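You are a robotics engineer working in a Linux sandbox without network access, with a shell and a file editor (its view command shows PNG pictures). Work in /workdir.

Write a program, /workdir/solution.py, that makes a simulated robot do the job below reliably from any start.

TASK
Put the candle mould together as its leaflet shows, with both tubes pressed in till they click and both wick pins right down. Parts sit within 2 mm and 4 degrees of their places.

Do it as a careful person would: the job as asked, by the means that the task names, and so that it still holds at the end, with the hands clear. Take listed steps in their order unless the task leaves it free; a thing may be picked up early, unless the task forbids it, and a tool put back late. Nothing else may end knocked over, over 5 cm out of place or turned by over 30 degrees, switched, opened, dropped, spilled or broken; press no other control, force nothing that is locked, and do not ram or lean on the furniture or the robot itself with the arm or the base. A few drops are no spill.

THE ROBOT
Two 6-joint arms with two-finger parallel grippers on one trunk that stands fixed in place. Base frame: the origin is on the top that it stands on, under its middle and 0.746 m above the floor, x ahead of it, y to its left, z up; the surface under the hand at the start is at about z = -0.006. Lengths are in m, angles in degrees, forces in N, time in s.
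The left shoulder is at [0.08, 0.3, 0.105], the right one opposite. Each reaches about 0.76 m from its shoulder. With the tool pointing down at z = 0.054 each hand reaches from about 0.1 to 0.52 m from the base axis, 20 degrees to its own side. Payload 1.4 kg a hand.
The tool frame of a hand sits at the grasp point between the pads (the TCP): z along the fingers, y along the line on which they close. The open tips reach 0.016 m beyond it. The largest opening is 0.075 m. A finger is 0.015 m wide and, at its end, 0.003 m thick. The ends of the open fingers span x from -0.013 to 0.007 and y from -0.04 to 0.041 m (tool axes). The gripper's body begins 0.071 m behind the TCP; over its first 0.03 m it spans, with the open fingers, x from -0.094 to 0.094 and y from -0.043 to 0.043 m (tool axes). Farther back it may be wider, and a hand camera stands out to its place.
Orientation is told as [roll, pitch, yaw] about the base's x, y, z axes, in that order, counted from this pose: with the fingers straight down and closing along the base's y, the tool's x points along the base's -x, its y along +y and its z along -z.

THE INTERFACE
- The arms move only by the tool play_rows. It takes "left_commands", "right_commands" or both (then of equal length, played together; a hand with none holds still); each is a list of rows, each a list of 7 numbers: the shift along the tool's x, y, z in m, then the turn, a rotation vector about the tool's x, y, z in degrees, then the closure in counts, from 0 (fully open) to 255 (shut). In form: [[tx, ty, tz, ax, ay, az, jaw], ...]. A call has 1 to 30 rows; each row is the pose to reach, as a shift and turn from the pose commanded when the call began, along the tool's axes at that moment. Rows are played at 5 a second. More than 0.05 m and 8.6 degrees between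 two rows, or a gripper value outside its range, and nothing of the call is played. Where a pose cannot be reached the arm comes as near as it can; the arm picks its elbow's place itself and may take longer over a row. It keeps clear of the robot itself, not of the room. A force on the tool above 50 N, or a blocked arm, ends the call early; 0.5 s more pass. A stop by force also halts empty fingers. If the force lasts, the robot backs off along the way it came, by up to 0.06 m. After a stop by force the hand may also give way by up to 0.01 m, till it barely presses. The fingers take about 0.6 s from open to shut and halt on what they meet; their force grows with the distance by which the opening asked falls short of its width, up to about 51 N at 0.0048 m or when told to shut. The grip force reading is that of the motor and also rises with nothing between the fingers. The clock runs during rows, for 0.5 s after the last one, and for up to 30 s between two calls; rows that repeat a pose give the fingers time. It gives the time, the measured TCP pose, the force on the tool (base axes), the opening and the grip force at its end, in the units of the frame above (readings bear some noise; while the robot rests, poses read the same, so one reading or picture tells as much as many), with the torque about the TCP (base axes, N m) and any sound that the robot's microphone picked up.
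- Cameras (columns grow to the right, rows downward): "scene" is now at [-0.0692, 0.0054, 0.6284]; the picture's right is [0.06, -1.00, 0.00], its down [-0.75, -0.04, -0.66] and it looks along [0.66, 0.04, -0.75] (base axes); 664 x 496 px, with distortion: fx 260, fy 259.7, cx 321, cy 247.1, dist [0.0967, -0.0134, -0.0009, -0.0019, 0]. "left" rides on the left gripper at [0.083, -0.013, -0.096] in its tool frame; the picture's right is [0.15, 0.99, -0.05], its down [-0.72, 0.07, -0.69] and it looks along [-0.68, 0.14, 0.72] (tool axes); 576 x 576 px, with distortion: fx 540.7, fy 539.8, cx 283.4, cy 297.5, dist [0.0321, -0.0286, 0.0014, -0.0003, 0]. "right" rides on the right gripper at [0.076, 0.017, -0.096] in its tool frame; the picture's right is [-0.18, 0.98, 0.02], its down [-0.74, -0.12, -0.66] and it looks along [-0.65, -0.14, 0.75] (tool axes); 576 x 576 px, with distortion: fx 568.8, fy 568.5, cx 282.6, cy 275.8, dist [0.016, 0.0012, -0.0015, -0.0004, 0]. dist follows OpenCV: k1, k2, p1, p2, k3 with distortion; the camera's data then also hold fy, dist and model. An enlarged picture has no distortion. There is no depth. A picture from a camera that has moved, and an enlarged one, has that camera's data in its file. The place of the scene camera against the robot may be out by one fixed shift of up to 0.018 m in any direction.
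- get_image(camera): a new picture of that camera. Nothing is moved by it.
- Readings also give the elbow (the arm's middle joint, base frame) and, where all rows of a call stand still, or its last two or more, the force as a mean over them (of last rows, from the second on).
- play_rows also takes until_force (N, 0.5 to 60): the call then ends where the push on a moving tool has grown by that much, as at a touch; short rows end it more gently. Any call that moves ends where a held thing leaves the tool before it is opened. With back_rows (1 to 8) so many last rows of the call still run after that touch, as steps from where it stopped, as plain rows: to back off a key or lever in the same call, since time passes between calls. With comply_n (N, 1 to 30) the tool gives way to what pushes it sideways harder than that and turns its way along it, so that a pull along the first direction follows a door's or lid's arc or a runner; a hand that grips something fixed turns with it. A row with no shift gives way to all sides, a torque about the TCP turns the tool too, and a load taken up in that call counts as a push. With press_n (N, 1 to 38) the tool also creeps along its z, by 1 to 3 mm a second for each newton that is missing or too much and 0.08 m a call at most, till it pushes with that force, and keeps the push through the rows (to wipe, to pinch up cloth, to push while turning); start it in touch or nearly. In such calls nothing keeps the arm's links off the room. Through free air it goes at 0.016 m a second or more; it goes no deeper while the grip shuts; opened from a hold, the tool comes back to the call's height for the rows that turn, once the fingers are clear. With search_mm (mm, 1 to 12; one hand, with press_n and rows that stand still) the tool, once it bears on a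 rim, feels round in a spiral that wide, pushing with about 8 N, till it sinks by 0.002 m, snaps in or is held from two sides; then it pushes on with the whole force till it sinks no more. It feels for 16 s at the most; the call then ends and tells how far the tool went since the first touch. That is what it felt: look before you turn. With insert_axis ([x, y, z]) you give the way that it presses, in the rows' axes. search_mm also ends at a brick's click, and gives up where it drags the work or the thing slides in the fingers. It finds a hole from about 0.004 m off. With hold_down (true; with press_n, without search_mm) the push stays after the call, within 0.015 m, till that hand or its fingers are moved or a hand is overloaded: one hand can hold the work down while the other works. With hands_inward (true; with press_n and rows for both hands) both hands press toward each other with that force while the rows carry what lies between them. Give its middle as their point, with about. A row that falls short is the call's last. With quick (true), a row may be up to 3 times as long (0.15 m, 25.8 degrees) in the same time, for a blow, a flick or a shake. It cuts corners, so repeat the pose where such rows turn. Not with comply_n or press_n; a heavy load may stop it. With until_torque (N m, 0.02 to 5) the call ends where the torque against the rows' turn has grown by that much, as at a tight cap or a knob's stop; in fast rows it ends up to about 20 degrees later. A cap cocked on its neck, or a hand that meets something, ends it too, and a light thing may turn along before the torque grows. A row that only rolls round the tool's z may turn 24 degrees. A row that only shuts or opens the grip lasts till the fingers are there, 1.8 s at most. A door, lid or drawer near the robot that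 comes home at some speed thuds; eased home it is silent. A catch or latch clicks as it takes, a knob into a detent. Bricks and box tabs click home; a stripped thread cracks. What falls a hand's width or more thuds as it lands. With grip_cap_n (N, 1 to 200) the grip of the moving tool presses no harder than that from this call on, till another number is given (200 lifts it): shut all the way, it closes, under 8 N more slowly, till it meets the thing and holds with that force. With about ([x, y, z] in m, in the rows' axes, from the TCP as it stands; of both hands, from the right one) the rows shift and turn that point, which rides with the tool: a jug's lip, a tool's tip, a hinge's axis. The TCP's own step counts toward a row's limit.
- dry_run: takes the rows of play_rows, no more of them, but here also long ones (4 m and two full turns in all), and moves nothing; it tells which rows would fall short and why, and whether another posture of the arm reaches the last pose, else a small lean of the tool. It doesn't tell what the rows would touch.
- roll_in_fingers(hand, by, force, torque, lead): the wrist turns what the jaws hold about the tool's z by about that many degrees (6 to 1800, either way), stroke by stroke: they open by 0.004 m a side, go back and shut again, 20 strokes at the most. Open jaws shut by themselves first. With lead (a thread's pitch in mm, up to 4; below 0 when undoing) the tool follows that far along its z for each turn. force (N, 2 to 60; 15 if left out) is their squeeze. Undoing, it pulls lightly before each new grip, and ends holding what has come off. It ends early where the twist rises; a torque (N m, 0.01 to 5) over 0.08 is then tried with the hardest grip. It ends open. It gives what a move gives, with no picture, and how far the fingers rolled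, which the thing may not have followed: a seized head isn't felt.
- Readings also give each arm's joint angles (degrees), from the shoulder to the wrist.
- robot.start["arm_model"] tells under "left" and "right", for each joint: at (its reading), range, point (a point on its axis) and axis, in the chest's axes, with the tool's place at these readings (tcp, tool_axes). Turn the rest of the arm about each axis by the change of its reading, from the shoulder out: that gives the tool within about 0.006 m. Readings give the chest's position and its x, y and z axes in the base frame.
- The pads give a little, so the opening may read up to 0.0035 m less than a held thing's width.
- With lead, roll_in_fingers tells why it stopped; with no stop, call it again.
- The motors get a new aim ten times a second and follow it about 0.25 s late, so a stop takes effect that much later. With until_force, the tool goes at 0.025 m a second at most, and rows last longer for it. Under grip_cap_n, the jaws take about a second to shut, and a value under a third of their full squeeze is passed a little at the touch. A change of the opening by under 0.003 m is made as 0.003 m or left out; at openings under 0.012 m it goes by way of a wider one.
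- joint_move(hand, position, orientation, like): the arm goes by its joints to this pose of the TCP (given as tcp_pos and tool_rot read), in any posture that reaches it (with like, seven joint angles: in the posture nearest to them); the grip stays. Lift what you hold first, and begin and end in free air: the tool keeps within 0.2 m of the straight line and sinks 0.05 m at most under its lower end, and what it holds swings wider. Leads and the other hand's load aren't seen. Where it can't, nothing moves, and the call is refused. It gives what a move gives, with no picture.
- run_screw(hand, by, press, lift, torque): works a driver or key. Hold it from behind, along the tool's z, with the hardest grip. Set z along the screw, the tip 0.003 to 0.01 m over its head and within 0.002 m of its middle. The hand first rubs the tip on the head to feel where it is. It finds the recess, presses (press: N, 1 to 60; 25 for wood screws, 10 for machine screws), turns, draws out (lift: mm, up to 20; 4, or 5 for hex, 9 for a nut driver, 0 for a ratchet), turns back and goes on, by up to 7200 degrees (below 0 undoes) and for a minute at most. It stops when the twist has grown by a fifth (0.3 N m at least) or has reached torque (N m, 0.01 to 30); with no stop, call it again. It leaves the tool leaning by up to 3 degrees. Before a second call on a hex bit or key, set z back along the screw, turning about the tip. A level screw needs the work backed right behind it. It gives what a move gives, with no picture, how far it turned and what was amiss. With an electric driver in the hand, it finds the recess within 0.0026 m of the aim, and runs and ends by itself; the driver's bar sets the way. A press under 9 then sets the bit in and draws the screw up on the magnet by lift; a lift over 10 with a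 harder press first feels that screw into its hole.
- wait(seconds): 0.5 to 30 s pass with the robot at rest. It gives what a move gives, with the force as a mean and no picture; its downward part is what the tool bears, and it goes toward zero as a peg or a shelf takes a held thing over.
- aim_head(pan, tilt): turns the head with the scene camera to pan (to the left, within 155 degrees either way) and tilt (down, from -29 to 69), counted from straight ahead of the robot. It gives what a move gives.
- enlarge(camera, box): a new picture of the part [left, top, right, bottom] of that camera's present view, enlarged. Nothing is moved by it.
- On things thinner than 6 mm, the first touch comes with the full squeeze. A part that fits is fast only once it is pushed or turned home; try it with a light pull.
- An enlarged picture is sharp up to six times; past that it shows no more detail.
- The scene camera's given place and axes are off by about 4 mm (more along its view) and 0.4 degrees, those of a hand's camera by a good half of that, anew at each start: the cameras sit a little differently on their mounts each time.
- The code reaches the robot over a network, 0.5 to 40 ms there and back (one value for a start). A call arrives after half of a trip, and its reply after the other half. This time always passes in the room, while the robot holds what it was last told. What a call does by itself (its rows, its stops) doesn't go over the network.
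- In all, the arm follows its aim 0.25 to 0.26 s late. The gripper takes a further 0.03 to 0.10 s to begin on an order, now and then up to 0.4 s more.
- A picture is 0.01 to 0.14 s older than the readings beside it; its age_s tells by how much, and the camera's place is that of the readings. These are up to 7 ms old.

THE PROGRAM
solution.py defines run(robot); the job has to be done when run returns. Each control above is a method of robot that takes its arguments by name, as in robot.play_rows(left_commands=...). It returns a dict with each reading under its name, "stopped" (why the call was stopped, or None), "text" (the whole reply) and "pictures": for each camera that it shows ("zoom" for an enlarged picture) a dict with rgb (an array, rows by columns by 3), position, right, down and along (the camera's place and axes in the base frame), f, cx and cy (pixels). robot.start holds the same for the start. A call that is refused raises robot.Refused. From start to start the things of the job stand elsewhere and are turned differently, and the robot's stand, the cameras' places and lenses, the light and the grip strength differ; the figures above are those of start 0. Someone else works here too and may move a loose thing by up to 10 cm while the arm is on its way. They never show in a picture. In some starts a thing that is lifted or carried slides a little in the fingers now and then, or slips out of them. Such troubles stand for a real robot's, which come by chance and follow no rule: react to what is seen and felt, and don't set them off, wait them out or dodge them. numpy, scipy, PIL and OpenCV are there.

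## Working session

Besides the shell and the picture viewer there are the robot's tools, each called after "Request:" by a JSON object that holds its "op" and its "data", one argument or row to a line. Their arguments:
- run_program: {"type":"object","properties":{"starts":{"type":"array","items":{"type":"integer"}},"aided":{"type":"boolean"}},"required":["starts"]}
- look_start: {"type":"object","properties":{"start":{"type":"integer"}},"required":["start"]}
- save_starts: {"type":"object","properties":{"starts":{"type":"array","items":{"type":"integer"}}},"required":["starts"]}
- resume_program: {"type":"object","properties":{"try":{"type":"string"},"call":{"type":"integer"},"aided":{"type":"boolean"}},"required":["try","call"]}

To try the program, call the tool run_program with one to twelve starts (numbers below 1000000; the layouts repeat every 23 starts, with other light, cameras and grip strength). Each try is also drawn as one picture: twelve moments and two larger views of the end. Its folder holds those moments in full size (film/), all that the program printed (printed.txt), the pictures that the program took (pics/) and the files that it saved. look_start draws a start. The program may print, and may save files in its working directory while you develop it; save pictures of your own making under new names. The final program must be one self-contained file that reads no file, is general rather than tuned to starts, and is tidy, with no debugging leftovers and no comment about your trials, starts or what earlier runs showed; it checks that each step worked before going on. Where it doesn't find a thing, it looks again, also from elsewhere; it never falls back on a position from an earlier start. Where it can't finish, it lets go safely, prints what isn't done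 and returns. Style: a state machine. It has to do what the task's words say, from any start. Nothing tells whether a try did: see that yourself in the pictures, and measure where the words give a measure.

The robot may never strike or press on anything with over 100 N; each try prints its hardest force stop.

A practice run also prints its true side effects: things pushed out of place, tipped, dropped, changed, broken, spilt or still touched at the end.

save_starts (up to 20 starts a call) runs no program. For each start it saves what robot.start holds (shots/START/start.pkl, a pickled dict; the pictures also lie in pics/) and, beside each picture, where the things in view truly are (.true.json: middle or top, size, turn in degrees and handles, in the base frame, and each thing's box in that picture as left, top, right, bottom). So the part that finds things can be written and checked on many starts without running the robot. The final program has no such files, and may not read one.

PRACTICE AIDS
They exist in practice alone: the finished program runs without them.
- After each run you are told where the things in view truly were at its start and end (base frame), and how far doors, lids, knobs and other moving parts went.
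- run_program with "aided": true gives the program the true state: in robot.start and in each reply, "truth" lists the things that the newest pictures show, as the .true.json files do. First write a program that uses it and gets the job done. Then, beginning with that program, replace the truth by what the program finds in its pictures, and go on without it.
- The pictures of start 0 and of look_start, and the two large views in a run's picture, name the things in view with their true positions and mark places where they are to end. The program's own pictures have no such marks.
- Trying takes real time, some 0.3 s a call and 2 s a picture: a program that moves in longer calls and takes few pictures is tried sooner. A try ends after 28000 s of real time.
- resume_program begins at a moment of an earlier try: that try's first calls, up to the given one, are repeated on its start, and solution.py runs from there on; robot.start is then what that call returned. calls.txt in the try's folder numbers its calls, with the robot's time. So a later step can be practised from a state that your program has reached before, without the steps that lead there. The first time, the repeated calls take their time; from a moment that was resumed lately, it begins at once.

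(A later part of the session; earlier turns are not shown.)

Request:
{"op": "run_program", "data": {
  "starts": [300,301,302,303,304,305,306,307,308,309,310,311]
}}

```text
start 300: the program ran to its end; ended at 652 s after 406 calls; force stops 0; side effects: none; picture: runs/029_start300/film.png
truly, at the start (base frame, m): candle mould foot middle [0.269, 0.12, 0.01], turned -115.0 degrees; copper pouring pan middle [0.418, 0.293, 0.008], turned -85.0 degrees; wooden wick bridge middle [0.295, -0.034, 0.006], turned -6.0 degrees; wick pin middle [0.403, 0.124, 0.066], turned -49.0 degrees; wick pin middle [0.438, 0.084, 0.066], turned -49.0 degrees; tin mould tube middle [0.329, 0.242, 0.039], turned -89.0 degrees; tin mould tube middle [0.331, 0.348, 0.039], turned -78.0 degrees; small wheel middle [0.399, -0.24, 0.035], turned -83.0 degrees; blue steel anchor middle [0.489, -0.227, 0.033], turned -83.0 degrees; clock back plate middle [0.4, -0.396, 0.051], turned -83.0 degrees; peg board middle [0.38, -0.192, 0.012], turned -83.0 degrees; great wheel middle [0.29, -0.203, 0.035], turned -83.0 degrees; minute wheel middle [0.386, -0.141, 0.035], turned -83.0 degrees; escape wheel middle [0.477, -0.132, 0.035], turned -83.0 degrees; wick pin block middle [0.421, 0.106, 0.017], turned 41.0 degrees; clockwork leaflet middle [0.666, -0.364, 0.132], turned -83.0 degrees
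truly, at the end (base frame, m): candle mould foot middle [0.269, 0.12, 0.01], turned -115.0 degrees; copper pouring pan middle [0.269, 0.121, 0.101], turned -114.0 degrees; wooden wick bridge middle [0.269, 0.121, 0.109], turned -114.0 degrees; wick pin middle [0.254, 0.088, 0.076], turned -45.0 degrees; wick pin middle [0.283, 0.153, 0.076], turned -43.0 degrees; tin mould tube middle [0.284, 0.153, 0.054], turned -99.0 degrees; tin mould tube middle [0.254, 0.087, 0.054], turned -97.0 degrees; clock back plate middle [0.4, -0.396, 0.051], turned -83.0 degrees; small wheel middle [0.399, -0.24, 0.035], turned -83.0 degrees; great wheel middle [0.29, -0.203, 0.035], turned -83.0 degrees; clock dial middle [0.477, -0.568, 0.001], turned -113.0 degrees; peg board middle [0.38, -0.192, 0.012], turned -83.0 degrees; blue steel anchor middle [0.489, -0.227, 0.033], turned -83.0 degrees; minute wheel middle [0.386, -0.141, 0.035], turned -83.0 degrees; clock front plate middle [0.47, -0.725, 0.017], turned -83.0 degrees; plate rest middle [0.47, -0.725, 0.003], turned -83.0 degrees
The candle mould is put together.

start 301: the program ran to its end; ended at 731 s after 469 calls; force stops 0; side effects: none; picture: runs/029_start301/film.png
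truly, at the start (base frame, m): candle mould foot middle [0.233, 0.084, 0.01], turned -103.0 degrees; copper pouring pan middle [0.431, 0.231, 0.008], turned -101.0 degrees; wooden wick bridge middle [0.298, -0.082, 0.006], turned -31.0 degrees; wick pin middle [0.377, 0.113, 0.065], turned -104.0 degrees; wick pin middle [0.367, 0.065, 0.065], turned -104.0 degrees; tin mould tube middle [0.246, 0.249, 0.039], turned -94.0 degrees; tin mould tube middle [0.294, 0.328, 0.039], turned -125.0 degrees; blue steel anchor middle [0.388, -0.289, 0.034], turned -95.0 degrees; escape wheel middle [0.396, -0.194, 0.036], turned -95.0 degrees; small wheel middle [0.298, -0.283, 0.036], turned -95.0 degrees; minute wheel middle [0.306, -0.184, 0.036], turned -95.0 degrees; peg board middle [0.289, -0.233, 0.012], turned -95.0 degrees; clockwork leaflet middle [0.535, -0.459, 0.133], turned -95.0 degrees; clock back plate middle [0.281, -0.437, 0.056], turned -93.0 degrees; wick pin block middle [0.373, 0.088, 0.017], turned -14.0 degrees; great wheel middle [0.2, -0.225, 0.036], turned -95.0 degrees
truly, at the end (base frame, m): candle mould foot middle [0.233, 0.084, 0.01], turned -103.0 degrees; copper pouring pan middle [0.232, 0.084, 0.099], turned 77.0 degrees; wooden wick bridge middle [0.233, 0.084, 0.106], turned -103.0 degrees; wick pin middle [0.241, 0.118, 0.074], turned -176.0 degrees; wick pin middle [0.225, 0.05, 0.074], turned -71.0 degrees; tin mould tube middle [0.24, 0.119, 0.053], turned -108.0 degrees; tin mould tube middle [0.225, 0.05, 0.053], turned -174.0 degrees; clock back plate middle [0.281, -0.437, 0.056], turned -93.0 degrees; small wheel middle [0.298, -0.283, 0.036], turned -95.0 degrees; blue steel anchor middle [0.388, -0.289, 0.034], turned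 -95.0 degrees; clock dial middle [0.315, -0.624, 0.002], turned -48.0 degrees; clockwork leaflet middle [0.535, -0.459, 0.133], turned -95.0 degrees; great wheel middle [0.2, -0.225, 0.036], turned -95.0 degrees; peg board middle [0.289, -0.233, 0.012], turned -95.0 degrees; minute wheel middle [0.306, -0.184, 0.036], turned -95.0 degrees; escape wheel middle [0.396, -0.194, 0.036], turned -95.0 degrees
The candle mould is put together.

start 302: the program ran to its end; ended at 701 s after 441 calls; force stops 0; side effects: none; picture: runs/029_start302/film.png
truly, at the start (base frame, m): candle mould foot middle [0.307, 0.062, 0.007], turned -86.0 degrees; copper pouring pan middle [0.438, 0.125, 0.006], turned -137.0 degrees; wooden wick bridge middle [0.251, -0.107, 0.004], turned -4.0 degrees; wick pin middle [0.439, -0.003, 0.058], turned -78.0 degrees; wick pin middle [0.445, -0.049, 0.058], turned -85.0 degrees; tin mould tube middle [0.198, 0.212, 0.034], turned -58.0 degrees; tin mould tube middle [0.314, 0.266, 0.034], turned -126.0 degrees; small wheel middle [0.368, -0.282, 0.03], turned -90.0 degrees; blue steel anchor middle [0.448, -0.28, 0.031], turned -90.0 degrees; peg board middle [0.356, -0.238, 0.009], turned -90.0 degrees; minute wheel middle [0.368, -0.194, 0.03], turned -90.0 degrees; escape wheel middle [0.449, -0.195, 0.03], turned -90.0 degrees; great wheel middle [0.276, -0.238, 0.03], turned -90.0 degrees; clock back plate middle [0.315, -0.45, 0.05], turned -85.0 degrees; clockwork leaflet middle [0.59, -0.477, 0.121], turned -93.0 degrees; wick pin block middle [0.443, -0.027, 0.014], turned 5.0 degrees
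truly, at the end (base frame, m): candle mould foot middle [0.307, 0.062, 0.007], turned -86.0 degrees; copper pouring pan middle [0.307, 0.061, 0.09], turned 93.0 degrees; wooden wick bridge middle [0.307, 0.062, 0.097], turned -87.0 degrees; wick pin middle [0.309, 0.029, 0.067], turned -53.0 degrees; wick pin middle [0.305, 0.094, 0.067], turned -142.0 degrees; tin mould tube middle [0.309, 0.03, 0.047], turned -90.0 degrees; tin mould tube middle [0.305, 0.095, 0.047], turned -149.0 degrees; clock back plate middle [0.315, -0.45, 0.05], turned -85.0 degrees; small wheel middle [0.368, -0.282, 0.03], turned -90.0 degrees; great wheel middle [0.276, -0.238, 0.03], turned -90.0 degrees; peg board middle [0.356, -0.238, 0.009], turned -90.0 degrees; blue steel anchor middle [0.448, -0.28, 0.031], turned -90.0 degrees; clock dial middle [0.391, -0.672, 0.001], turned -56.0 degrees; minute wheel middle [0.368, -0.194, 0.03], turned -90.0 degrees; clockwork leaflet middle [0.59, -0.477, 0.121], turned -93.0 degrees; escape wheel middle [0.449, -0.195, 0.03], turned -90.0 degrees
The candle mould is put together.

start 303: the program ran to its end; ended at 1103 s after 473 calls; force stops 0; side effects: mould tube on the floor; picture: runs/029_start303/film.png
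truly, at the start (base frame, m): candle mould foot middle [0.339, 0.05, 0.01], turned -75.0 degrees; copper pouring pan middle [0.471, 0.198, 0.008], turned -92.0 degrees; wooden wick bridge middle [0.212, -0.085, 0.006], turned -12.0 degrees; wick pin middle [0.447, -0.014, 0.066], turned -103.0 degrees; wick pin middle [0.436, -0.066, 0.066], turned -103.0 degrees; tin mould tube middle [0.227, 0.136, 0.04], turned -125.0 degrees; tin mould tube middle [0.35, 0.306, 0.04], turned -83.0 degrees; blue steel anchor middle [0.39, -0.33, 0.032], turned -100.0 degrees; escape wheel middle [0.406, -0.244, 0.032], turned -100.0 degrees; small wheel middle [0.309, -0.317, 0.032], turned -100.0 degrees; minute wheel middle [0.324, -0.228, 0.032], turned -100.0 degrees; peg board middle [0.305, -0.271, 0.011], turned -100.0 degrees; great wheel middle [0.224, -0.257, 0.032], turned -100.0 degrees; clock back plate middle [0.305, -0.473, 0.052], turned -101.0 degrees; clockwork leaflet middle [0.53, -0.518, 0.124], turned -100.0 degrees; wick pin block middle [0.444, -0.038, 0.018], turned -13.0 degrees
truly, at the end (base frame, m): candle mould foot middle [0.339, 0.05, 0.01], turned -75.0 degrees; copper pouring pan middle [0.471, 0.198, 0.008], turned -92.0 degrees; wooden wick bridge middle [0.212, -0.085, 0.006], turned -12.0 degrees; wick pin middle [0.447, -0.014, 0.066], turned -103.0 degrees; wick pin middle [0.436, -0.066, 0.066], turned -103.0 degrees; tin mould tube middle [0.33, 0.084, 0.054], turned -134.0 degrees; tin mould tube middle [0.466, 0.738, -0.723], turned -19.0 degrees; clock back plate middle [0.305, -0.473, 0.052], turned -101.0 degrees; small wheel middle [0.309, -0.317, 0.032], turned -100.0 degrees; blue steel anchor middle [0.39, -0.33, 0.032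], turned -100.0 degrees; great wheel middle [0.224, -0.257, 0.032], turned -100.0 degrees; peg board middle [0.305, -0.271, 0.011], turned -100.0 degrees; minute wheel middle [0.324, -0.228, 0.032], turned -100.0 degrees; clock dial middle [0.303, -0.657, 0.002], turned -127.0 degrees; clockwork leaflet middle [0.53, -0.518, 0.124], turned -100.0 degrees; escape wheel middle [0.406, -0.244, 0.032], turned -100.0 degrees
Setback in carry: the left arm was stopped: stopped in row 6 (left hand): the held thing left the tool; the commanded pose is now the measured one
Setback in grasp: the left hand doesn't see the tube
Setback in grasp: the left hand doesn't see the tube
Setback in seek: no tube is in sight
Setback in seek: no tube is in sight
Setback in seek: no tube is in sight
Not done: 1 of 2 tube seats still to fill.
Not done: 1 of 1 pan seats still to fill.
Not done: 1 of 1 bridge seats still to fill.
Not done: 2 of 2 pin seats still to fill.

start 304: the program ran to its end; ended at 703 s after 437 calls; force stops 0; side effects: none; picture: runs/029_start304/film.png
truly, at the start (base frame, m): candle mould foot middle [0.27, 0.039, 0.012], turned -115.0 degrees; copper pouring pan middle [0.475, 0.189, 0.01], turned -83.0 degrees; wooden wick bridge middle [0.222, -0.083, 0.008], turned -10.0 degrees; wick pin middle [0.429, 0.037, 0.063], turned -77.0 degrees; wick pin middle [0.44, -0.006, 0.063], turned -77.0 degrees; tin mould tube middle [0.263, 0.172, 0.038], turned -51.0 degrees; tin mould tube middle [0.376, 0.195, 0.038], turned -116.0 degrees; blue steel anchor middle [0.411, -0.336, 0.034], turned -96.0 degrees; escape wheel middle [0.42, -0.251, 0.034], turned -96.0 degrees; small wheel middle [0.33, -0.329, 0.034], turned -96.0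 degrees; minute wheel middle [0.339, -0.241, 0.034], turned -96.0 degrees; peg board middle [0.324, -0.284, 0.013], turned -96.0 degrees; great wheel middle [0.244, -0.276, 0.034], turned -96.0 degrees; clock back plate middle [0.26, -0.5, 0.059], turned -79.0 degrees; clockwork leaflet middle [0.565, -0.515, 0.13], turned -96.0 degrees; wick pin block middle [0.435, 0.016, 0.018], turned 13.0 degrees
truly, at the end (base frame, m): candle mould foot middle [0.27, 0.039, 0.012], turned -115.0 degrees; copper pouring pan middle [0.27, 0.039, 0.095], turned -115.0 degrees; wooden wick bridge middle [0.27, 0.04, 0.102], turned 65.0 degrees; wick pin middle [0.284, 0.07, 0.072], turned -43.0 degrees; wick pin middle [0.256, 0.01, 0.072], turned -26.0 degrees; tin mould tube middle [0.256, 0.009, 0.052], turned -67.0 degrees; tin mould tube middle [0.284, 0.069, 0.052], turned -128.0 degrees; clock back plate middle [0.26, -0.5, 0.059], turned -79.0 degrees; small wheel middle [0.33, -0.329, 0.034], turned -96.0 degrees; great wheel middle [0.244, -0.276, 0.034], turned -96.0 degrees; blue steel anchor middle [0.411, -0.336, 0.034], turned -96.0 degrees; peg board middle [0.324, -0.284, 0.013], turned -96.0 degrees; minute wheel middle [0.339, -0.241, 0.034], turned -96.0 degrees; clock dial middle [0.332, -0.658, 0.004], turned -107.0 degrees; escape wheel middle [0.42, -0.251, 0.034], turned -96.0 degrees; clockwork leaflet middle [0.565, -0.515, 0.13], turned -96.0 degrees
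Setback in grasp: the left hand doesn't see the pan
The candle mould is put together.

start 305: the program ran to its end; ended at 720 s after 459 calls; force stops 0; side effects: none; picture: runs/029_start305/film.png
truly, at the start (base frame, m): candle mould foot middle [0.258, 0.09, 0.012], turned -94.0 degrees; copper pouring pan middle [0.376, 0.187, 0.01], turned -101.0 degrees; wooden wick bridge middle [0.256, -0.073, 0.008], turned 17.0 degrees; wick pin middle [0.386, 0.043, 0.061], turned -75.0 degrees; wick pin middle [0.399, 0.002, 0.061], turned -75.0 degrees; tin mould tube middle [0.232, 0.198, 0.038], turned -92.0 degrees; tin mould tube middle [0.393, 0.31, 0.038], turned -62.0 degrees; blue steel anchor middle [0.393, -0.287, 0.035], turned -98.0 degrees; small wheel middle [0.313, -0.278, 0.035], turned -98.0 degrees; escape wheel middle [0.405, -0.202, 0.035], turned -98.0 degrees; minute wheel middle [0.325, -0.19, 0.035], turned -98.0 degrees; peg board middle [0.308, -0.232, 0.014], turned -98.0 degrees; great wheel middle [0.228, -0.222, 0.035], turned -98.0 degrees; clockwork leaflet middle [0.557, -0.441, 0.131], turned -92.0 degrees; clock back plate middle [0.288, -0.447, 0.057], turned -82.0 degrees; candle mould leaflet middle [0.568, 0.145, 0.131], turned -92.0 degrees
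truly, at the end (base frame, m): candle mould foot middle [0.258, 0.09, 0.012], turned -94.0 degrees; copper pouring pan middle [0.258, 0.09, 0.092], turned 86.0 degrees; wooden wick bridge middle [0.258, 0.09, 0.099], turned -94.0 degrees; wick pin middle [0.26, 0.122, 0.07], turned -125.0 degrees; wick pin middle [0.256, 0.059, 0.07], turned -125.0 degrees; tin mould tube middle [0.256, 0.059, 0.051], turned -104.0 degrees; tin mould tube middle [0.26, 0.122, 0.051], turned -21.0 degrees; clock back plate middle [0.288, -0.447, 0.057], turned -82.0 degrees; small wheel middle [0.313, -0.278, 0.035], turned -98.0 degrees; clock dial middle [0.334, -0.608, 0.005], turned -114.0 degrees; blue steel anchor middle [0.393, -0.287, 0.035], turned -98.0 degrees; great wheel middle [0.228, -0.222, 0.035], turned -98.0 degrees; peg board middle [0.308, -0.232, 0.014], turned -98.0 degrees; minute wheel middle [0.325, -0.19, 0.035], turned -98.0 degrees; clockwork leaflet middle [0.557, -0.441, 0.131], turned -92.0 degrees; escape wheel middle [0.405, -0.202, 0.035], turned -98.0 degrees
Setback in grasp: the left hand doesn't see the tube
The candle mould is put together.

start 306: the program ran to its end; ended at 684 s after 413 calls; force stops 0; side effects: none; picture: runs/029_start306/film.png
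truly, at the start (base frame, m): candle mould foot middle [0.313, 0.09, 0.004], turned -47.0 degrees; copper pouring pan middle [0.461, 0.251, 0.002], turned -121.0 degrees; wooden wick bridge middle [0.258, -0.082, 0.0], turned -48.0 degrees; wick pin middle [0.435, 0.062, 0.055], turned -77.0 degrees; wick pin middle [0.448, 0.018, 0.055], turned -77.0 degrees; tin mould tube middle [0.428, 0.157, 0.03], turned -106.0 degrees; tin mould tube middle [0.231, 0.294, 0.03], turned -96.0 degrees; blue steel anchor middle [0.432, -0.294, 0.029], turned -92.0 degrees; small wheel middle [0.347, -0.293, 0.029], turned -92.0 degrees; escape wheel middle [0.437, -0.204, 0.029], turned -92.0 degrees; minute wheel middle [0.35, -0.199, 0.029], turned -92.0 degrees; peg board middle [0.336, -0.245, 0.006], turned -92.0 degrees; great wheel middle [0.251, -0.242, 0.029], turned -92.0 degrees; clock back plate middle [0.288, -0.444, 0.046], turned -95.0 degrees; clockwork leaflet middle [0.591, -0.453, 0.126], turned -91.0 degrees; wick pin block middle [0.44, 0.041, 0.011], turned 13.0 degrees
truly, at the end (base frame, m): candle mould foot middle [0.313, 0.09, 0.004], turned -47.0 degrees; copper pouring pan middle [0.314, 0.09, 0.087], turned 133.0 degrees; wooden wick bridge middle [0.314, 0.09, 0.093], turned -47.0 degrees; wick pin middle [0.291, 0.114, 0.063], turned -108.0 degrees; wick pin middle [0.336, 0.066, 0.064], turned -92.0 degrees; tin mould tube middle [0.336, 0.066, 0.044], turned -137.0 degrees; tin mould tube middle [0.291, 0.114, 0.044], turned -125.0 degrees; clock back plate middle [0.288, -0.444, 0.046], turned -95.0 degrees; small wheel middle [0.347, -0.293, 0.029], turned -92.0 degrees; great wheel middle [0.251, -0.242, 0.029], turned -92.0 degrees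; blue steel anchor middle [0.432, -0.294, 0.029], turned -92.0 degrees; clock dial middle [0.361, -0.641, -0.003], turned -44.0 degrees; peg board middle [0.336, -0.245, 0.006], turned -92.0 degrees; minute wheel middle [0.35, -0.199, 0.029], turned -92.0 degrees; clockwork leaflet middle [0.591, -0.453, 0.126], turned -91.0 degrees; escape wheel middle [0.437, -0.204, 0.029], turned -92.0 degrees
The candle mould is put together.

start 307: the program ran to its end; ended at 828 s after 558 calls; force stops 0; side effects: none; picture: runs/029_start307/film.png
truly, at the start (base frame, m): candle mould foot middle [0.26, 0.041, 0.013], turned -100.0 degrees; copper pouring pan middle [0.439, 0.19, 0.011], turned -86.0 degrees; wooden wick bridge middle [0.193, -0.071, 0.009], turned -43.0 degrees; wick pin middle [0.374, 0.029, 0.068], turned -81.0 degrees; wick pin middle [0.384, -0.021, 0.068], turned -81.0 degrees; tin mould tube middle [0.309, 0.198, 0.042], turned -109.0 degrees; tin mould tube middle [0.332, 0.264, 0.042], turned -126.0 degrees; escape wheel middle [0.376, -0.251, 0.035], turned -108.0 degrees; blue steel anchor middle [0.349, -0.334, 0.034], turned -108.0 degrees; minute wheel middle [0.297, -0.224, 0.035], turned -108.0 degrees; small wheel middle [0.27, -0.311, 0.035], turned -108.0 degrees; peg board middle [0.272, -0.264, 0.014], turned -108.0 degrees; great wheel middle [0.194, -0.239, 0.035], turned -108.0 degrees; clockwork leaflet middle [0.48, -0.533, 0.126], turned -102.0 degrees; clock back plate middle [0.232, -0.478, 0.062], turned -110.0 degrees; wick pin block middle [0.38, 0.003, 0.02], turned 9.0 degrees
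truly, at the end (base frame, m): candle mould foot middle [0.26, 0.041, 0.013], turned -100.0 degrees; copper pouring pan middle [0.261, 0.041, 0.103], turned -99.0 degrees; wooden wick bridge middle [0.261, 0.041, 0.111], turned -100.0 degrees; wick pin middle [0.267, 0.075, 0.078], turned -45.0 degrees; wick pin middle [0.254, 0.005, 0.079], turned -21.0 degrees; tin mould tube middle [0.266, 0.076, 0.056], turned -113.0 degrees; tin mould tube middle [0.254, 0.006, 0.056], turned -132.0 degrees; clock back plate middle [0.232, -0.478, 0.062], turned -110.0 degrees; small wheel middle [0.27, -0.311, 0.035], turned -108.0 degrees; blue steel anchor middle [0.349, -0.334, 0.034], turned -108.0 degrees; clockwork leaflet middle [0.48, -0.533, 0.126], turned -102.0 degrees; peg board middle [0.272, -0.264, 0.014], turned -108.0 degrees; great wheel middle [0.194, -0.239, 0.035], turned -108.0 degrees; minute wheel middle [0.297, -0.224, 0.035], turned -108.0 degrees; escape wheel middle [0.376, -0.251, 0.035], turned -108.0 degrees; clock dial middle [0.224, -0.688, 0.004], turned -107.0 degrees
Setback in carry: the left arm was stopped: stopped in row 16 (left hand): the held thing left the tool; the commanded pose is now the measured one
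The candle mould is put together.

start 308: the program ran to its end; ended at 735 s after 505 calls; force stops 0; side effects: none; picture: runs/029_start308/film.png
truly, at the start (base frame, m): candle mould foot middle [0.275, 0.089, 0.008], turned -67.0 degrees; copper pouring pan middle [0.398, 0.187, 0.006], turned -95.0 degrees; wooden wick bridge middle [0.259, -0.041, 0.004], turned 2.0 degrees; wick pin middle [0.441, -0.001, 0.062], turned -82.0 degrees; wick pin middle [0.438, -0.074, 0.062], turned -75.0 degrees; tin mould tube middle [0.263, 0.274, 0.036], turned -109.0 degrees; tin mould tube middle [0.328, 0.362, 0.036], turned -65.0 degrees; small wheel middle [0.381, -0.255, 0.033], turned -88.0 degrees; blue steel anchor middle [0.471, -0.249, 0.03], turned -88.0 degrees; peg board middle [0.367, -0.206, 0.01], turned -88.0 degrees; minute wheel middle [0.377, -0.156, 0.033], turned -88.0 degrees; clock back plate middle [0.375, -0.423, 0.052], turned -79.0 degrees; escape wheel middle [0.468, -0.155, 0.033], turned -88.0 degrees; great wheel middle [0.277, -0.209, 0.033], turned -88.0 degrees; candle mould leaflet middle [0.592, 0.156, 0.12], turned -88.0 degrees; clockwork leaflet middle [0.637, -0.402, 0.12], turned -88.0 degrees
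truly, at the end (base frame, m): candle mould foot middle [0.275, 0.089, 0.008], turned -67.0 degrees; copper pouring pan middle [0.275, 0.089, 0.096], turned -67.0 degrees; wooden wick bridge middle [0.275, 0.089, 0.103], turned -67.0 degrees; wick pin middle [0.261, 0.122, 0.072], turned -147.0 degrees; wick pin middle [0.288, 0.057, 0.072], turned -110.0 degrees; tin mould tube middle [0.288, 0.057, 0.051], turned -139.0 degrees; tin mould tube middle [0.261, 0.121, 0.051], turned -88.0 degrees; clock back plate middle [0.375, -0.423, 0.052], turned -79.0 degrees; small wheel middle [0.381, -0.255, 0.033], turned -88.0 degrees; great wheel middle [0.277, -0.209, 0.033], turned -88.0 degrees; clock dial middle [0.424, -0.602, 0.0], turned -61.0 degrees; peg board middle [0.367, -0.206, 0.01], turned -88.0 degrees; blue steel anchor middle [0.471, -0.249, 0.03], turned -88.0 degrees; minute wheel middle [0.377, -0.156, 0.033], turned -88.0 degrees; clock front plate middle [0.41, -0.745, 0.016], turned -88.0 degrees; plate rest middle [0.41, -0.745, 0.001], turned -88.0 degrees
Setback in grasp: the left hand doesn't see the tube
The candle mould is put together.

start 309: the program ran to its end; ended at 669 s after 435 calls; force stops 0; side effects: none; picture: runs/029_start309/film.png
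truly, at the start (base frame, m): candle mould foot middle [0.25, 0.136, 0.007], turned -87.0 degrees; copper pouring pan middle [0.419, 0.243, 0.005], turned -75.0 degrees; wooden wick bridge middle [0.3, -0.054, 0.002], turned 2.0 degrees; wick pin middle [0.426, 0.12, 0.063], turned -103.0 degrees; wick pin middle [0.414, 0.068, 0.063], turned -103.0 degrees; tin mould tube middle [0.227, 0.267, 0.036], turned -91.0 degrees; tin mould tube middle [0.305, 0.297, 0.036], turned -56.0 degrees; blue steel anchor middle [0.389, -0.295, 0.029], turned -96.0 degrees; escape wheel middle [0.398, -0.2, 0.032], turned -96.0 degrees; small wheel middle [0.298, -0.288, 0.032], turned -96.0 degrees; minute wheel middle [0.308, -0.189, 0.032], turned -96.0 degrees; peg board middle [0.29, -0.237, 0.009], turned -96.0 degrees; clockwork leaflet middle [0.532, -0.468, 0.131], turned -96.0 degrees; wick pin block middle [0.42, 0.096, 0.014], turned -13.0 degrees; great wheel middle [0.2, -0.228, 0.032], turned -96.0 degrees; clock back plate middle [0.237, -0.438, 0.048], turned -93.0 degrees
truly, at the end (base frame, m): candle mould foot middle [0.25, 0.136, 0.007], turned -87.0 degrees; copper pouring pan middle [0.25, 0.136, 0.098], turned -87.0 degrees; wooden wick bridge middle [0.249, 0.136, 0.105], turned -87.0 degrees; wick pin middle [0.248, 0.172, 0.072], turned -157.0 degrees; wick pin middle [0.251, 0.1, 0.072], turned -98.0 degrees; tin mould tube middle [0.248, 0.172, 0.051], turned -97.0 degrees; tin mould tube middle [0.252, 0.1, 0.051], turned -75.0 degrees; clock back plate middle [0.237, -0.438, 0.048], turned -93.0 degrees; small wheel middle [0.298, -0.288, 0.032], turned -96.0 degrees; blue steel anchor middle [0.389, -0.295, 0.029], turned -96.0 degrees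; clock dial middle [0.297, -0.634, -0.001], turned -88.0 degrees; great wheel middle [0.2, -0.228, 0.032], turned -96.0 degrees; clockwork leaflet middle [0.532, -0.468, 0.131], turned -96.0 degrees; peg board middle [0.29, -0.237, 0.009], turned -96.0 degrees; minute wheel middle [0.308, -0.189, 0.032], turned -96.0 degrees; escape wheel middle [0.398, -0.2, 0.032], turned -96.0 degrees
The candle mould is put together.

start 310: the program ran to its end; ended at 910 s after 594 calls; force stops 0; side effects: none; picture: runs/029_start310/film.png
truly, at the start (base frame, m): candle mould foot middle [0.296, 0.094, 0.012], turned -99.0 degrees; copper pouring pan middle [0.423, 0.154, 0.01], turned -84.0 degrees; wooden wick bridge middle [0.243, -0.059, 0.008], turned -19.0 degrees; wick pin middle [0.444, -0.014, 0.069], turned -102.0 degrees; wick pin middle [0.435, -0.063, 0.069], turned -102.0 degrees; tin mould tube middle [0.281, 0.229, 0.042], turned -81.0 degrees; tin mould tube middle [0.346, 0.249, 0.042], turned -68.0 degrees; blue steel anchor middle [0.393, -0.321, 0.035], turned -99.0 degrees; escape wheel middle [0.407, -0.237, 0.033], turned -99.0 degrees; small wheel middle [0.314, -0.31, 0.033], turned -99.0 degrees; minute wheel middle [0.328, -0.223, 0.033], turned -99.0 degrees; peg board middle [0.309, -0.265, 0.013], turned -99.0 degrees; great wheel middle [0.23, -0.252, 0.033], turned -99.0 degrees; clock back plate middle [0.297, -0.476, 0.055], turned -89.0 degrees; clockwork leaflet middle [0.537, -0.509, 0.129], turned -99.0 degrees; wick pin block middle [0.44, -0.039, 0.02], turned -13.0 degrees
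truly, at the end (base frame, m): candle mould foot middle [0.296, 0.094, 0.012], turned -100.0 degrees; copper pouring pan middle [0.297, 0.094, 0.104], turned -100.0 degrees; wooden wick bridge middle [0.297, 0.094, 0.112], turned -100.0 degrees; wick pin middle [0.302, 0.13, 0.079], turned 171.0 degrees; wick pin middle [0.291, 0.058, 0.079], turned -113.0 degrees; tin mould tube middle [0.29, 0.058, 0.057], turned -125.0 degrees; tin mould tube middle [0.302, 0.13, 0.057], turned -70.0 degrees; clock back plate middle [0.297, -0.476, 0.055], turned -89.0 degrees; small wheel middle [0.314, -0.31, 0.033], turned -99.0 degrees; blue steel anchor middle [0.393, -0.321, 0.035], turned -99.0 degrees; great wheel middle [0.23, -0.252, 0.033], turned -99.0 degrees; peg board middle [0.309, -0.265, 0.013], turned -99.0 degrees; minute wheel middle [0.328, -0.223, 0.033], turned -99.0 degrees; clockwork leaflet middle [0.537, -0.509, 0.129], turned -99.0 degrees; escape wheel middle [0.407, -0.237, 0.033], turned -99.0 degrees; clock dial middle [0.318, -0.689, 0.004], turned -106.0 degrees
Setback in grasp: the left hand doesn't see the pan
Setback in lift: the block isn't where it was
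Setback in inspect: no more parts sit right than before
The candle mould is put together.

start 311: the program ran to its end; ended at 692 s after 438 calls; force stops 0; side effects: none; picture: runs/029_start311/film.png
truly, at the start (base frame, m): candle mould foot middle [0.308, 0.014, 0.005], turned -100.0 degrees; copper pouring pan middle [0.431, 0.185, 0.003], turned -98.0 degrees; wooden wick bridge middle [0.229, -0.089, 0.001], turned -36.0 degrees; wick pin middle [0.422, 0.014, 0.057], turned -70.0 degrees; wick pin middle [0.439, -0.031, 0.057], turned -70.0 degrees; tin mould tube middle [0.217, 0.108, 0.032], turned -99.0 degrees; tin mould tube middle [0.332, 0.149, 0.032], turned -143.0 degrees; escape wheel middle [0.371, -0.285, 0.03], turned -103.0 degrees; blue steel anchor middle [0.349, -0.373, 0.029], turned -103.0 degrees; minute wheel middle [0.287, -0.263, 0.03], turned -103.0 degrees; small wheel middle [0.265, -0.355, 0.03], turned -103.0 degrees; peg board middle [0.264, -0.306, 0.008], turned -103.0 degrees; great wheel middle [0.181, -0.286, 0.03], turned -103.0 degrees; clockwork leaflet middle [0.473, -0.565, 0.129], turned -103.0 degrees; candle mould leaflet middle [0.594, -0.058, 0.129], turned -102.0 degrees; clock back plate middle [0.215, -0.516, 0.052], turned -112.0 degrees
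truly, at the end (base frame, m): candle mould foot middle [0.308, 0.014, 0.005], turned -100.0 degrees; copper pouring pan middle [0.308, 0.014, 0.089], turned -100.0 degrees; wooden wick bridge middle [0.308, 0.014, 0.096], turned -101.0 degrees; wick pin middle [0.302, -0.018, 0.066], turned -2.0 degrees; wick pin middle [0.314, 0.047, 0.066], turned -81.0 degrees; tin mould tube middle [0.302, -0.018, 0.046], turned -150.0 degrees; tin mould tube middle [0.313, 0.047, 0.046], turned -156.0 degrees; small wheel middle [0.265, -0.355, 0.03], turned -103.0 degrees; clock back plate middle [0.215, -0.516, 0.052], turned -112.0 degrees; blue steel anchor middle [0.349, -0.373, 0.029], turned -103.0 degrees; peg board middle [0.264, -0.306, 0.008], turned -103.0 degrees; great wheel middle [0.181, -0.286, 0.03], turned -103.0 degrees; minute wheel middle [0.287, -0.263, 0.03], turned -103.0 degrees; clockwork leaflet middle [0.473, -0.565, 0.129], turned -103.0 degrees; escape wheel middle [0.371, -0.285, 0.03], turned -103.0 degrees; clock dial middle [0.242, -0.721, -0.002], turned -106.0 degrees
The candle mould is put together.
```

```bash
cd /workdir && n=$(grep -n "held thing" runs/029_start303/trace.txt | head -1 | cut -d: -f1); tail -n +$((n-14)) runs/029_start303/trace.txt | cut -c1-170 | grep -v "glance\|arrived\|nudge\|confirm \(foot\|pan\|block\|pin\|bridge\)" | head -70; grep -n "thud" runs/029_start303/trace.txt
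```

```text
  61  214 sight 0.69 0 [0.77 0.08] <031>
  61  214    off [ 0.33 -0.39  1.33] [-0.18  0.16 -0.06]
  62  216    gripped 42.50 44.22 59.1
  62  216 == lift
  64  220 sight 0.66 0 [0.48 0.08] <032>
  65  221 == carry
  65  222 travel left 3 -0.05 [20.23 21.05] [37.46 19.23 81.04 72.48 90.64  8.13]
  66  224   !! play_rows stopped in row 6 (left hand): the held thing left the tool; the commanded pose is now the measured one heard: None
  66  224 SETBACK the left arm was stopped: stopped in row 6 (left hand): the held thing left the tool; the commanded pose is now the measured one
  66  224 == recover
  67  225   !! play_rows None heard: thud
  69  227 == survey
  69  227 travel left 1 -0.05 [43.25 144.31] [-39.59 -15.63  85.43  81.07  89.75   1.19]
  73  232 confirm tube 0.85 [228.48 135.58   0.05] 0.02 [0.85 0.85] [0.85] [219] <034>
  80  239 confirm tube 0.24 [531.53  86.36  -0.  ] 0.00 [0.25 0.24] [0.25] [222] <040>
  81  240 confirm tube 0.18 [ 380.83 -230.92   -0.  ] 0.00 [0.19 0.18] [0.19] [222] <041>
  82  240 confirm tube 0.20 [461.97  33.19   0.  ] 0.00 [0.21 0.2 ] [0.21] [221] <042>
  83  241 confirm tube 0.17 [526.59 198.65  -0.  ] 0.00 [0.17 0.18] [0.17] [205] <043>
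  84  242 confirm tube 0.14 [488.58  53.15  -0.  ] 0.00 [0.14 0.14] [0.14] [221] <044>
  85  243 confirm tube 0.22 [534.92 190.63   0.  ] 0.00 [0.22 0.22] [0.22] [214] <045>
  86  243 confirm tube 0.15 [540.21 220.77  -0.  ] 0.00 [0.15 0.15] [0.15] [216] <046>
  87  245 confirm tube 0.17 [545.61 172.57   0.  ] 0.00 [0.17 0.17] [0.17] [223] <047>
  88  245 confirm tube 0.23 [ 294.14 -207.5     0.  ] 0.00 [0.23 0.24] [0.23] [219] <048>
  89  246 confirm tube 0.24 [ 297.62 -196.72    0.  ] 0.00 [0.24 0.24] [0.24] [219] <049>
  90  248 confirm tube 0.10 [224.55 312.38  19.23] 84.12 [0.2 0.2 0.1] [0.2] [171] <050>
  91  249 confirm tube 0.08 [200.21 288.92  19.29] 87.65 [0.14 0.11 0.08] [0.14] [104] <051>
  92  250 confirm tube 0.13 [204.54 304.3   19.68] 86.37 [0.17 0.16 0.13] [0.17] [109] <052>
  93  251 confirm tube 0.22 [247.03 370.59  19.34] 87.82 [0.29 0.28 0.22] [0.29] [227] <053>
  94  252 confirm tube 0.07 [188.96 283.78  19.33] 87.47 [0.09 0.08 0.07] [0.09] [111] <054>
  94  252 == choose
  94  259 chosen tube left 2.22 0.00 [34.00 0 14.00] [ 0.97 -0.26 78.93]
  94  259 == approach
  95  262 travel left 3 -0.05 [145.42 24.51] [ 39.3    1.44 103.4   76.01  89.76  22.84]
  96  264 == grasp
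  97  265 sight 0.81 0 [1.66 0.13] <055>
  99  267 sight 0.82 0 [0.59 0.13] <056>
 101  270 sight 0.78 0 [0.70 0.72] <057>
 101  270    off [-0.31  0.48  0.31] [-0.17 -0.11  0.72]
 102  271    gripped 41.90 44.22 59.0
 102  271 == lift
 104  274 sight 0.71 0 [0.60 0.30] <058>
 105  275 == carry
 105  275 travel left 3 -0.05 [22.93 21.06] [36.97 27.51 70.38 82.82 89.67  8.3 ]
 106  281 post [ 27.71   4.98  85.76  72.82  70.68 -99.8 ]
 106  281 travel right 1 -0.05 [87.31 43.61] [ 27.71   4.98  85.76  72.82  70.68 -99.8 ]
 108  291 == align
 108  291       expect 1.89 30.21 0.21
 110  293       register left 0.80 324 [ 0.42 -1.52  0.69  0.27 -0.11  0.22]
 111  294       register right 0.82 343 [ 1.19 -1.23  0.36  0.09 -0.09 -0.42]
 111  295 track tube 0.71 [0.7  0.73 0.7 ] [171 143 108] <059>
 111  295    misfit tube [-0.09 -2.39] 30.66 [ 0.37 -0.05 -0.  ] F [-0.2 -0.7 -0.5]
 115  301       expect 0.29 15.17 0.27
 117  303       register left 0.77 322 [ 0.62 -0.7  -0.41  0.16 -0.29  0.27]
 118  304       register right 0.81 322 [ 1.3  -1.    0.5   0.04 -0.08 -0.4 ]
 118  304 track tube 0.74 [0.78 0.72 0.69] [168 142 104] <060>
 118  304    misfit tube [0.16 0.92] 14.40 [ 0.08 -0.05 -0.  ] F [ 2.3 -0.8 -0.3]
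 121  308       expect 2.65 15.29 0.14
 123  309       register left 0.75 314 [ 2.    0.23 -0.81 -0.13 -0.08  0.48]
 124  310       register right 0.80 325 [ 1.14 -1.05  0.41  0.05 -0.07 -0.48]
 124  310 track tube 0.74 [0.78 0.73 0.69] [168 142 107] <061>
 124  310    misfit tube [-1.18  2.14] 15.29 [ 0.05 -0.05  0.  ] F [ 0.   0.2 -1.1]
 127  314       expect 0.42 16.23 0.43
 129  315       register left 0.76 326 [ 1.5  -0.11  0.73  0.22 -0.2   0.48]
 130  317       register right 0.81 322 [ 1.04 -1.09  0.43  0.06 -0.1  -0.47]
 130  317 track tube 0.74 [0.75 0.76 0.72] [169 142 104] <062>
 130  317    misfit tube [0.2 0.3] 16.96 [ 0.01 -0.48 -0.  ] F [ 0.6  1.  -1.1]
 130  317 == enter
 131  319       expect 0.68 5.33 0.18
 133  321       register left 0.76 316 [ 0.95 -0.45  0.72  0.3  -0.2   0.26]
 134  322       register right 0.81 317 [ 1.01 -1.15  0.52  0.07 -0.12 -0.49]
102:  67  225   !! play_rows None heard: thud
```

View /workdir/runs/029_start303/film.png

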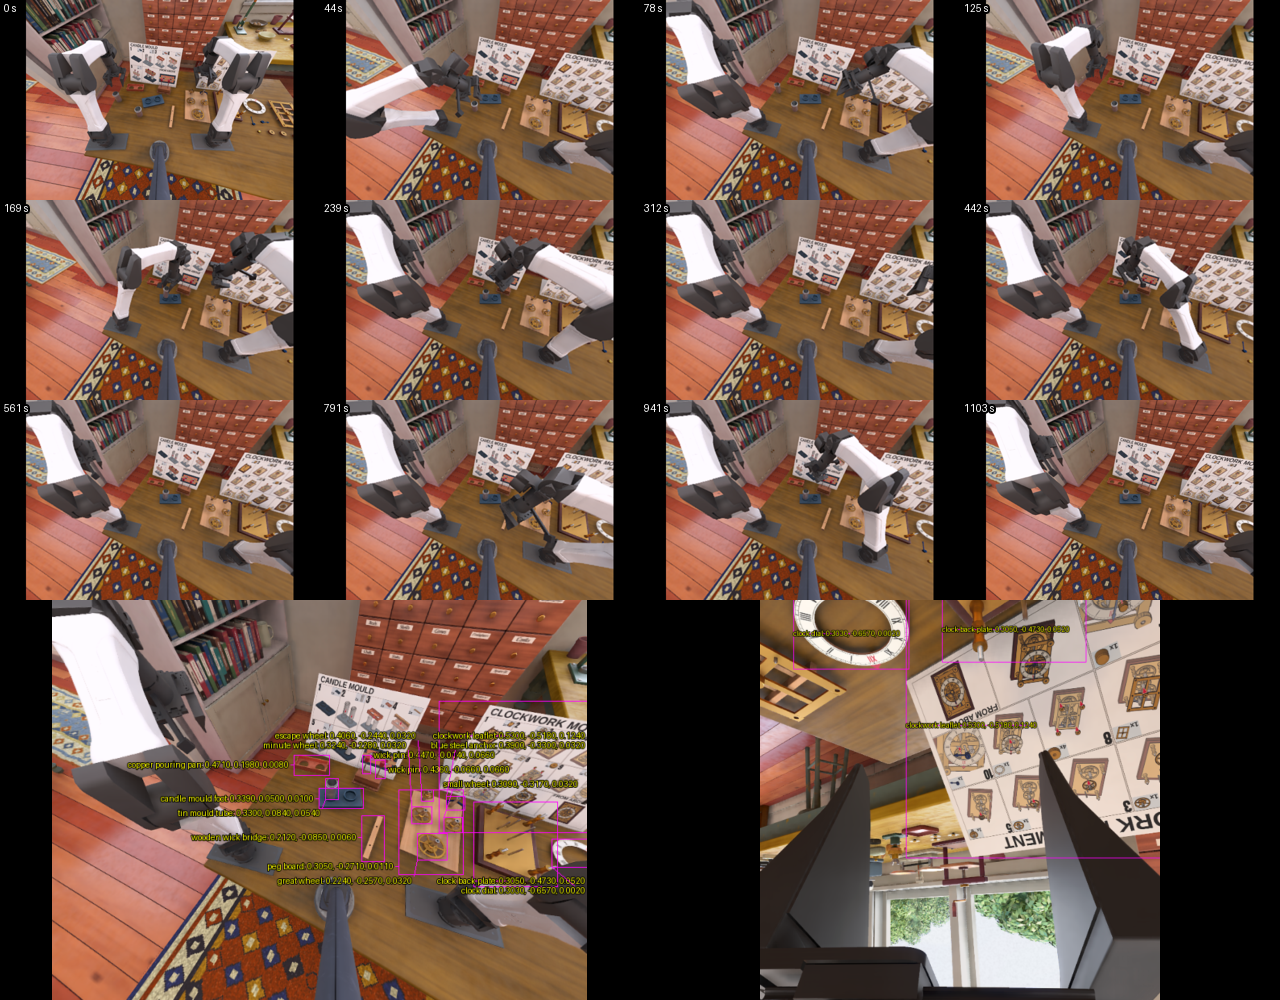

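```bash
cd /workdir && for f in $(grep -l "held thing left" runs/*/trace.txt); do d=$(dirname $f); echo "== $d"; grep -n "!! .*held thing" $f | while IFS=: read n rest; do head -$n $f | grep "chosen" | tail -1 | cut -c1-80; head -$n $f | grep "==" | tail -1;  head -$n $f | grep "gripped" | tail -1; echo "$rest" | cut -c1-60; c=$(echo $rest | cut -d' ' -f1); grep -A14 "^#$c " $d/texts.txt | grep -E "^t:|tcp_pos|width|heard" | tr '\n' ' '; echo; k=$(head -$n $f | grep chosen | tail -1 | awk '{print $4}' | tr -d '_!'); tail -n +$n $f | sed '/== choose/q' | grep "confirm $k" | awk '$5>0.5' | cut -c1-80; done; done 2>&1 | head -120
```

```text
== runs/017_start10
 142  317 chosen pan left 3.26 0.00 [0 0 88.00] 10
 150  330 == lift
 150  330    gripped 58.80 59.04 54.7
 151  332   !! play_rows stopped in row 7 (left hand): the h
t: 216.9 left_tcp_pos: [0.4179, 0.2408, 0.0352] left_width: 0.0 right_tcp_pos: [0.2487, -0.4543, 0.2376] right_width: 0.075 
 163  346 confirm pan 0.85 [391.64 238.53  -0.01] <057>
== runs/020_start0
== runs/020_start1
  52  126 chosen tube left 1.78 0.00 [34.00 0 14.00] [ 0.97 -0.26 78.64]
  60  138 == lift
  60  138    gripped 41.80 44.03 57.9
  61  139   !! play_rows stopped in row 7 (left hand): the h
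t: 112.0 left_tcp_pos: [0.3301, 0.241, 0.0994] left_width: 0.0 right_tcp_pos: [0.2429, -0.4546, 0.2705] right_width: 0.0749 
  68  146 confirm tube 0.85 [333.58 349.67   0.01] 0.01 [0.85] [221] <030>
  75  152 confirm tube 0.86 [327.05 245.27   0.  ] 0.00 [0.86] [220] <036>
  75  164 chosen tube left 1.76 0.00 [34.00 0 14.00] [ 1.    0.   78.64]
  86  178 == carry
  83  174    gripped 42.20 44.03 57.9
  87  181   !! play_rows stopped in row 5 (left hand): the h
t: 146.3 left_tcp_pos: [0.3326, 0.3485, 0.171] left_width: 0.0 right_tcp_pos: [0.2431, -0.4545, 0.2704] right_width: 0.0749 
  99  191 confirm tube 0.86 [327.05 245.25   0.  ] 0.01 [0.86] [220] <047>
 101  193 confirm tube 0.86 [334.08 350.22   0.  ] 0.00 [0.86] [222] <048>
 153  290 chosen tube left 2.01 0.00 [-34.00 0 14.00] [ 0.97 -0.26 78.64]
 164  305 == carry
 161  300    gripped 41.80 44.03 57.9
 165  308   !! play_rows stopped in row 5 (left hand): the h
t: 255.2 left_tcp_pos: [0.3328, 0.2399, 0.1651] left_width: 0.0 right_tcp_pos: [0.2523, -0.4639, 0.2819] right_width: 0.0749 
 191  329 confirm tube 0.62 [176.12 279.62  18.04] 89.19 [0.62] [170] <088>
 325  447 confirm tube 0.81 [174.49 282.91  22.21] 87.83 [0.81] [159] <205>
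== runs/020_start11
== runs/020_start3
== runs/020_start6
== runs/020_start7
== runs/021_start0
 252  419 chosen pan left 3.98 0.00 [0 0 88.00] [-1.    0.   18.92]
 264  435 == carry
 261  431    gripped 51.80 52.57 50.9
 265  437   !! play_rows stopped in row 7 (left hand): the h
t: 408.4 left_tcp_pos: [0.4149, 0.2618, 0.1313] left_width: 0.0 right_tcp_pos: [0.2331, -0.4446, 0.2641] right_width: 0.0749 
 278  450 confirm pan 0.90 [408.45 255.13  -0.  ] 0.00 [0.9] [542] <123>
== runs/021_start1
  72  130 chosen tube left 1.80 0.00 [34.00 0 14.00] [ 1.   0.  78.7]
  83  145 == carry
  80  141    gripped 42.20 44.08 58.0
  84  147   !! play_rows stopped in row 5 (left hand): the h
t: 129.2 left_tcp_pos: [0.3331, 0.3462, 0.1548] left_width: 0.0 right_tcp_pos: [0.2437, -0.4551, 0.2716] right_width: 0.0749 
  96  157 confirm tube 0.86 [252.52 300.55   0.  ] 0.01 [0.86] [219] <046>
== runs/021_start11
== runs/021_start14
== runs/021_start3
== runs/021_start6
== runs/022_start0
== runs/022_start11
== runs/022_start14
== runs/022_start3
== runs/022_start6
 180  308 chosen pan left 3.88 0.00 [0 0 88.00] [-1.    0.   18.87]
 189  320 == lift
 189  320    gripped 51.60 52.28 51.7
 190  321   !! play_rows stopped in row 6 (left hand): the h
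t: 300.2 left_tcp_pos: [0.3744, 0.1891, 0.0432] left_width: 0.0 right_tcp_pos: [0.2328, -0.4477, 0.2679] right_width: 0.0751 
 203  333 confirm pan 0.88 [392.85 187.16   0.  ] 0.01 [0.88 0.88] [0.88] [546] 
== runs/023_start207
  53  175 chosen tube left 2.08 8.00 [-34.00 0 14.00] [-0.4   0.   71.15]
  64  192 == carry
  61  188    gripped 37.40 39.21 50.9
  65  194   !! play_rows stopped in row 5 (left hand): the h
t: 117.4 left_tcp_pos: [0.2951, 0.2743, 0.1454] left_width: 0.0 right_tcp_pos: [0.2434, -0.4535, 0.2714] right_width: 0.0751 
  72  202 confirm tube 0.81 [198.52 165.23   0.05] 0.02 [0.81 0.81] [0.81] [219]
  87  219 confirm tube 0.83 [308.02 288.09  15.91] 88.72 [0.83 0.83 1.05] [0.83]
 138  329 chosen tube_ left 25.25 90.00 [-34.00 0 14.00] [-10.     0.    33.91]
 149  342 == set_down
 146  339    gripped 33.10 39.21 51.4
 150  347   !! play_rows stopped in row 13 (left hand): the 
t: 227.9 left_tcp_pos: [0.2447, 0.1916, 0.0955] left_width: 0.0 right_tcp_pos: [0.235, -0.4436, 0.2659] right_width: 0.0751 
 170  369 confirm tube 0.79 [285.69 202.42  17.94] 86.90 [0.79 0.79 0.85] [0.79]
== runs/029_start303
  54  200 chosen tube left 2.08 8.00 [34.00 0 14.00] [-0.4   0.   78.97]
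  65  221 == carry
  62  216    gripped 42.50 44.22 59.1
  66  224   !! play_rows stopped in row 6 (left hand): the h
t: 123.5 left_tcp_pos: [0.3534, 0.2896, 0.1592] left_width: 0.0 right_tcp_pos: [0.2434, -0.4541, 0.2702] right_width: 0.075 
  73  232 confirm tube 0.85 [228.48 135.58   0.05] 0.02 [0.85 0.85] [0.85] [219]
== runs/029_start307
  53  201 chosen tube left 2.39 0.00 [34.00 0 14.00] [ 0.5   0.87 78.01]
  64  218 == carry
  61  214    gripped 42.30 43.63 59.3
  65  222   !! play_rows stopped in row 16 (left hand): the 
t: 122.7 left_tcp_pos: [0.3149, 0.17, 0.1954] left_width: 0.0 right_tcp_pos: [0.2435, -0.4549, 0.2717] right_width: 0.0749 
  72  230 confirm tube 0.86 [306.77 204.52   0.04] 0.01 [0.86 0.86] [0.86] [219]
  89  246 confirm tube 0.84 [320.13 175.08  18.81] 87.19 [0.84 0.84 1.  ] [0.84]
```

```bash
cd /workdir && sed -n '/^#62 /,/^#68 /p' runs/029_start303/texts.txt | grep -v "right_\|chest\|head pan\|elbow\|joint" | cut -c1-250
```

```text
#62 play_rows {}
t: 119.1
left_tcp_pos: [0.3504, 0.3061, 0.0762]
left_tool_rot: [0.4, -7.3, 0.3]
left_ft_force: [0.3, -0.6, 1.3]
left_mean force: [-0.47, 0.14, 0.5]
left_torque: [-0.05, 0.04, -0.06]
left_width: 0.0425
left_gripper_force: 59.1
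#63 play_rows {}
t: 121.0
left_tcp_pos: [0.3496, 0.306, 0.0987]
left_tool_rot: [0.4, -6.9, 0.3]
left_ft_force: [1.1, 0.1, -0.6]
left_torque: [0.02, -0.02, -0.03]
left_width: 0.0425
left_gripper_force: 59.4
#64 get_image {'camera': 'left'}
taken
#65 enlarge {'camera': 'scene', 'box': [267, 190, 447, 325]}
3.72 times; it has an f, cx and cy of its own
#66 play_rows {}
t: 123.5
left_tcp_pos: [0.3534, 0.2896, 0.1592]
left_tool_rot: [0.4, -6.4, -2.0]
left_ft_force: [-2.4, 1.1, -1.3]
left_torque: [0.02, -0.02, 0.03]
left_width: 0.0
left_gripper_force: 44.7
stopped in row 6 (left hand): the held thing left the tool; the commanded pose is now the measured one
#67 play_rows {}
t: 125.1
left_tcp_pos: [0.3534, 0.29, 0.1592]
left_tool_rot: [0.3, -6.4, -1.8]
left_ft_force: [-0.1, -0.4, -0.3]
left_mean force: [0.1, -0.05, 0.06]
left_torque: [0.01, 0.02, 0.0]
left_width: 0.056
left_gripper_force: 0.0
heard: thud
#68 play_rows {}
```

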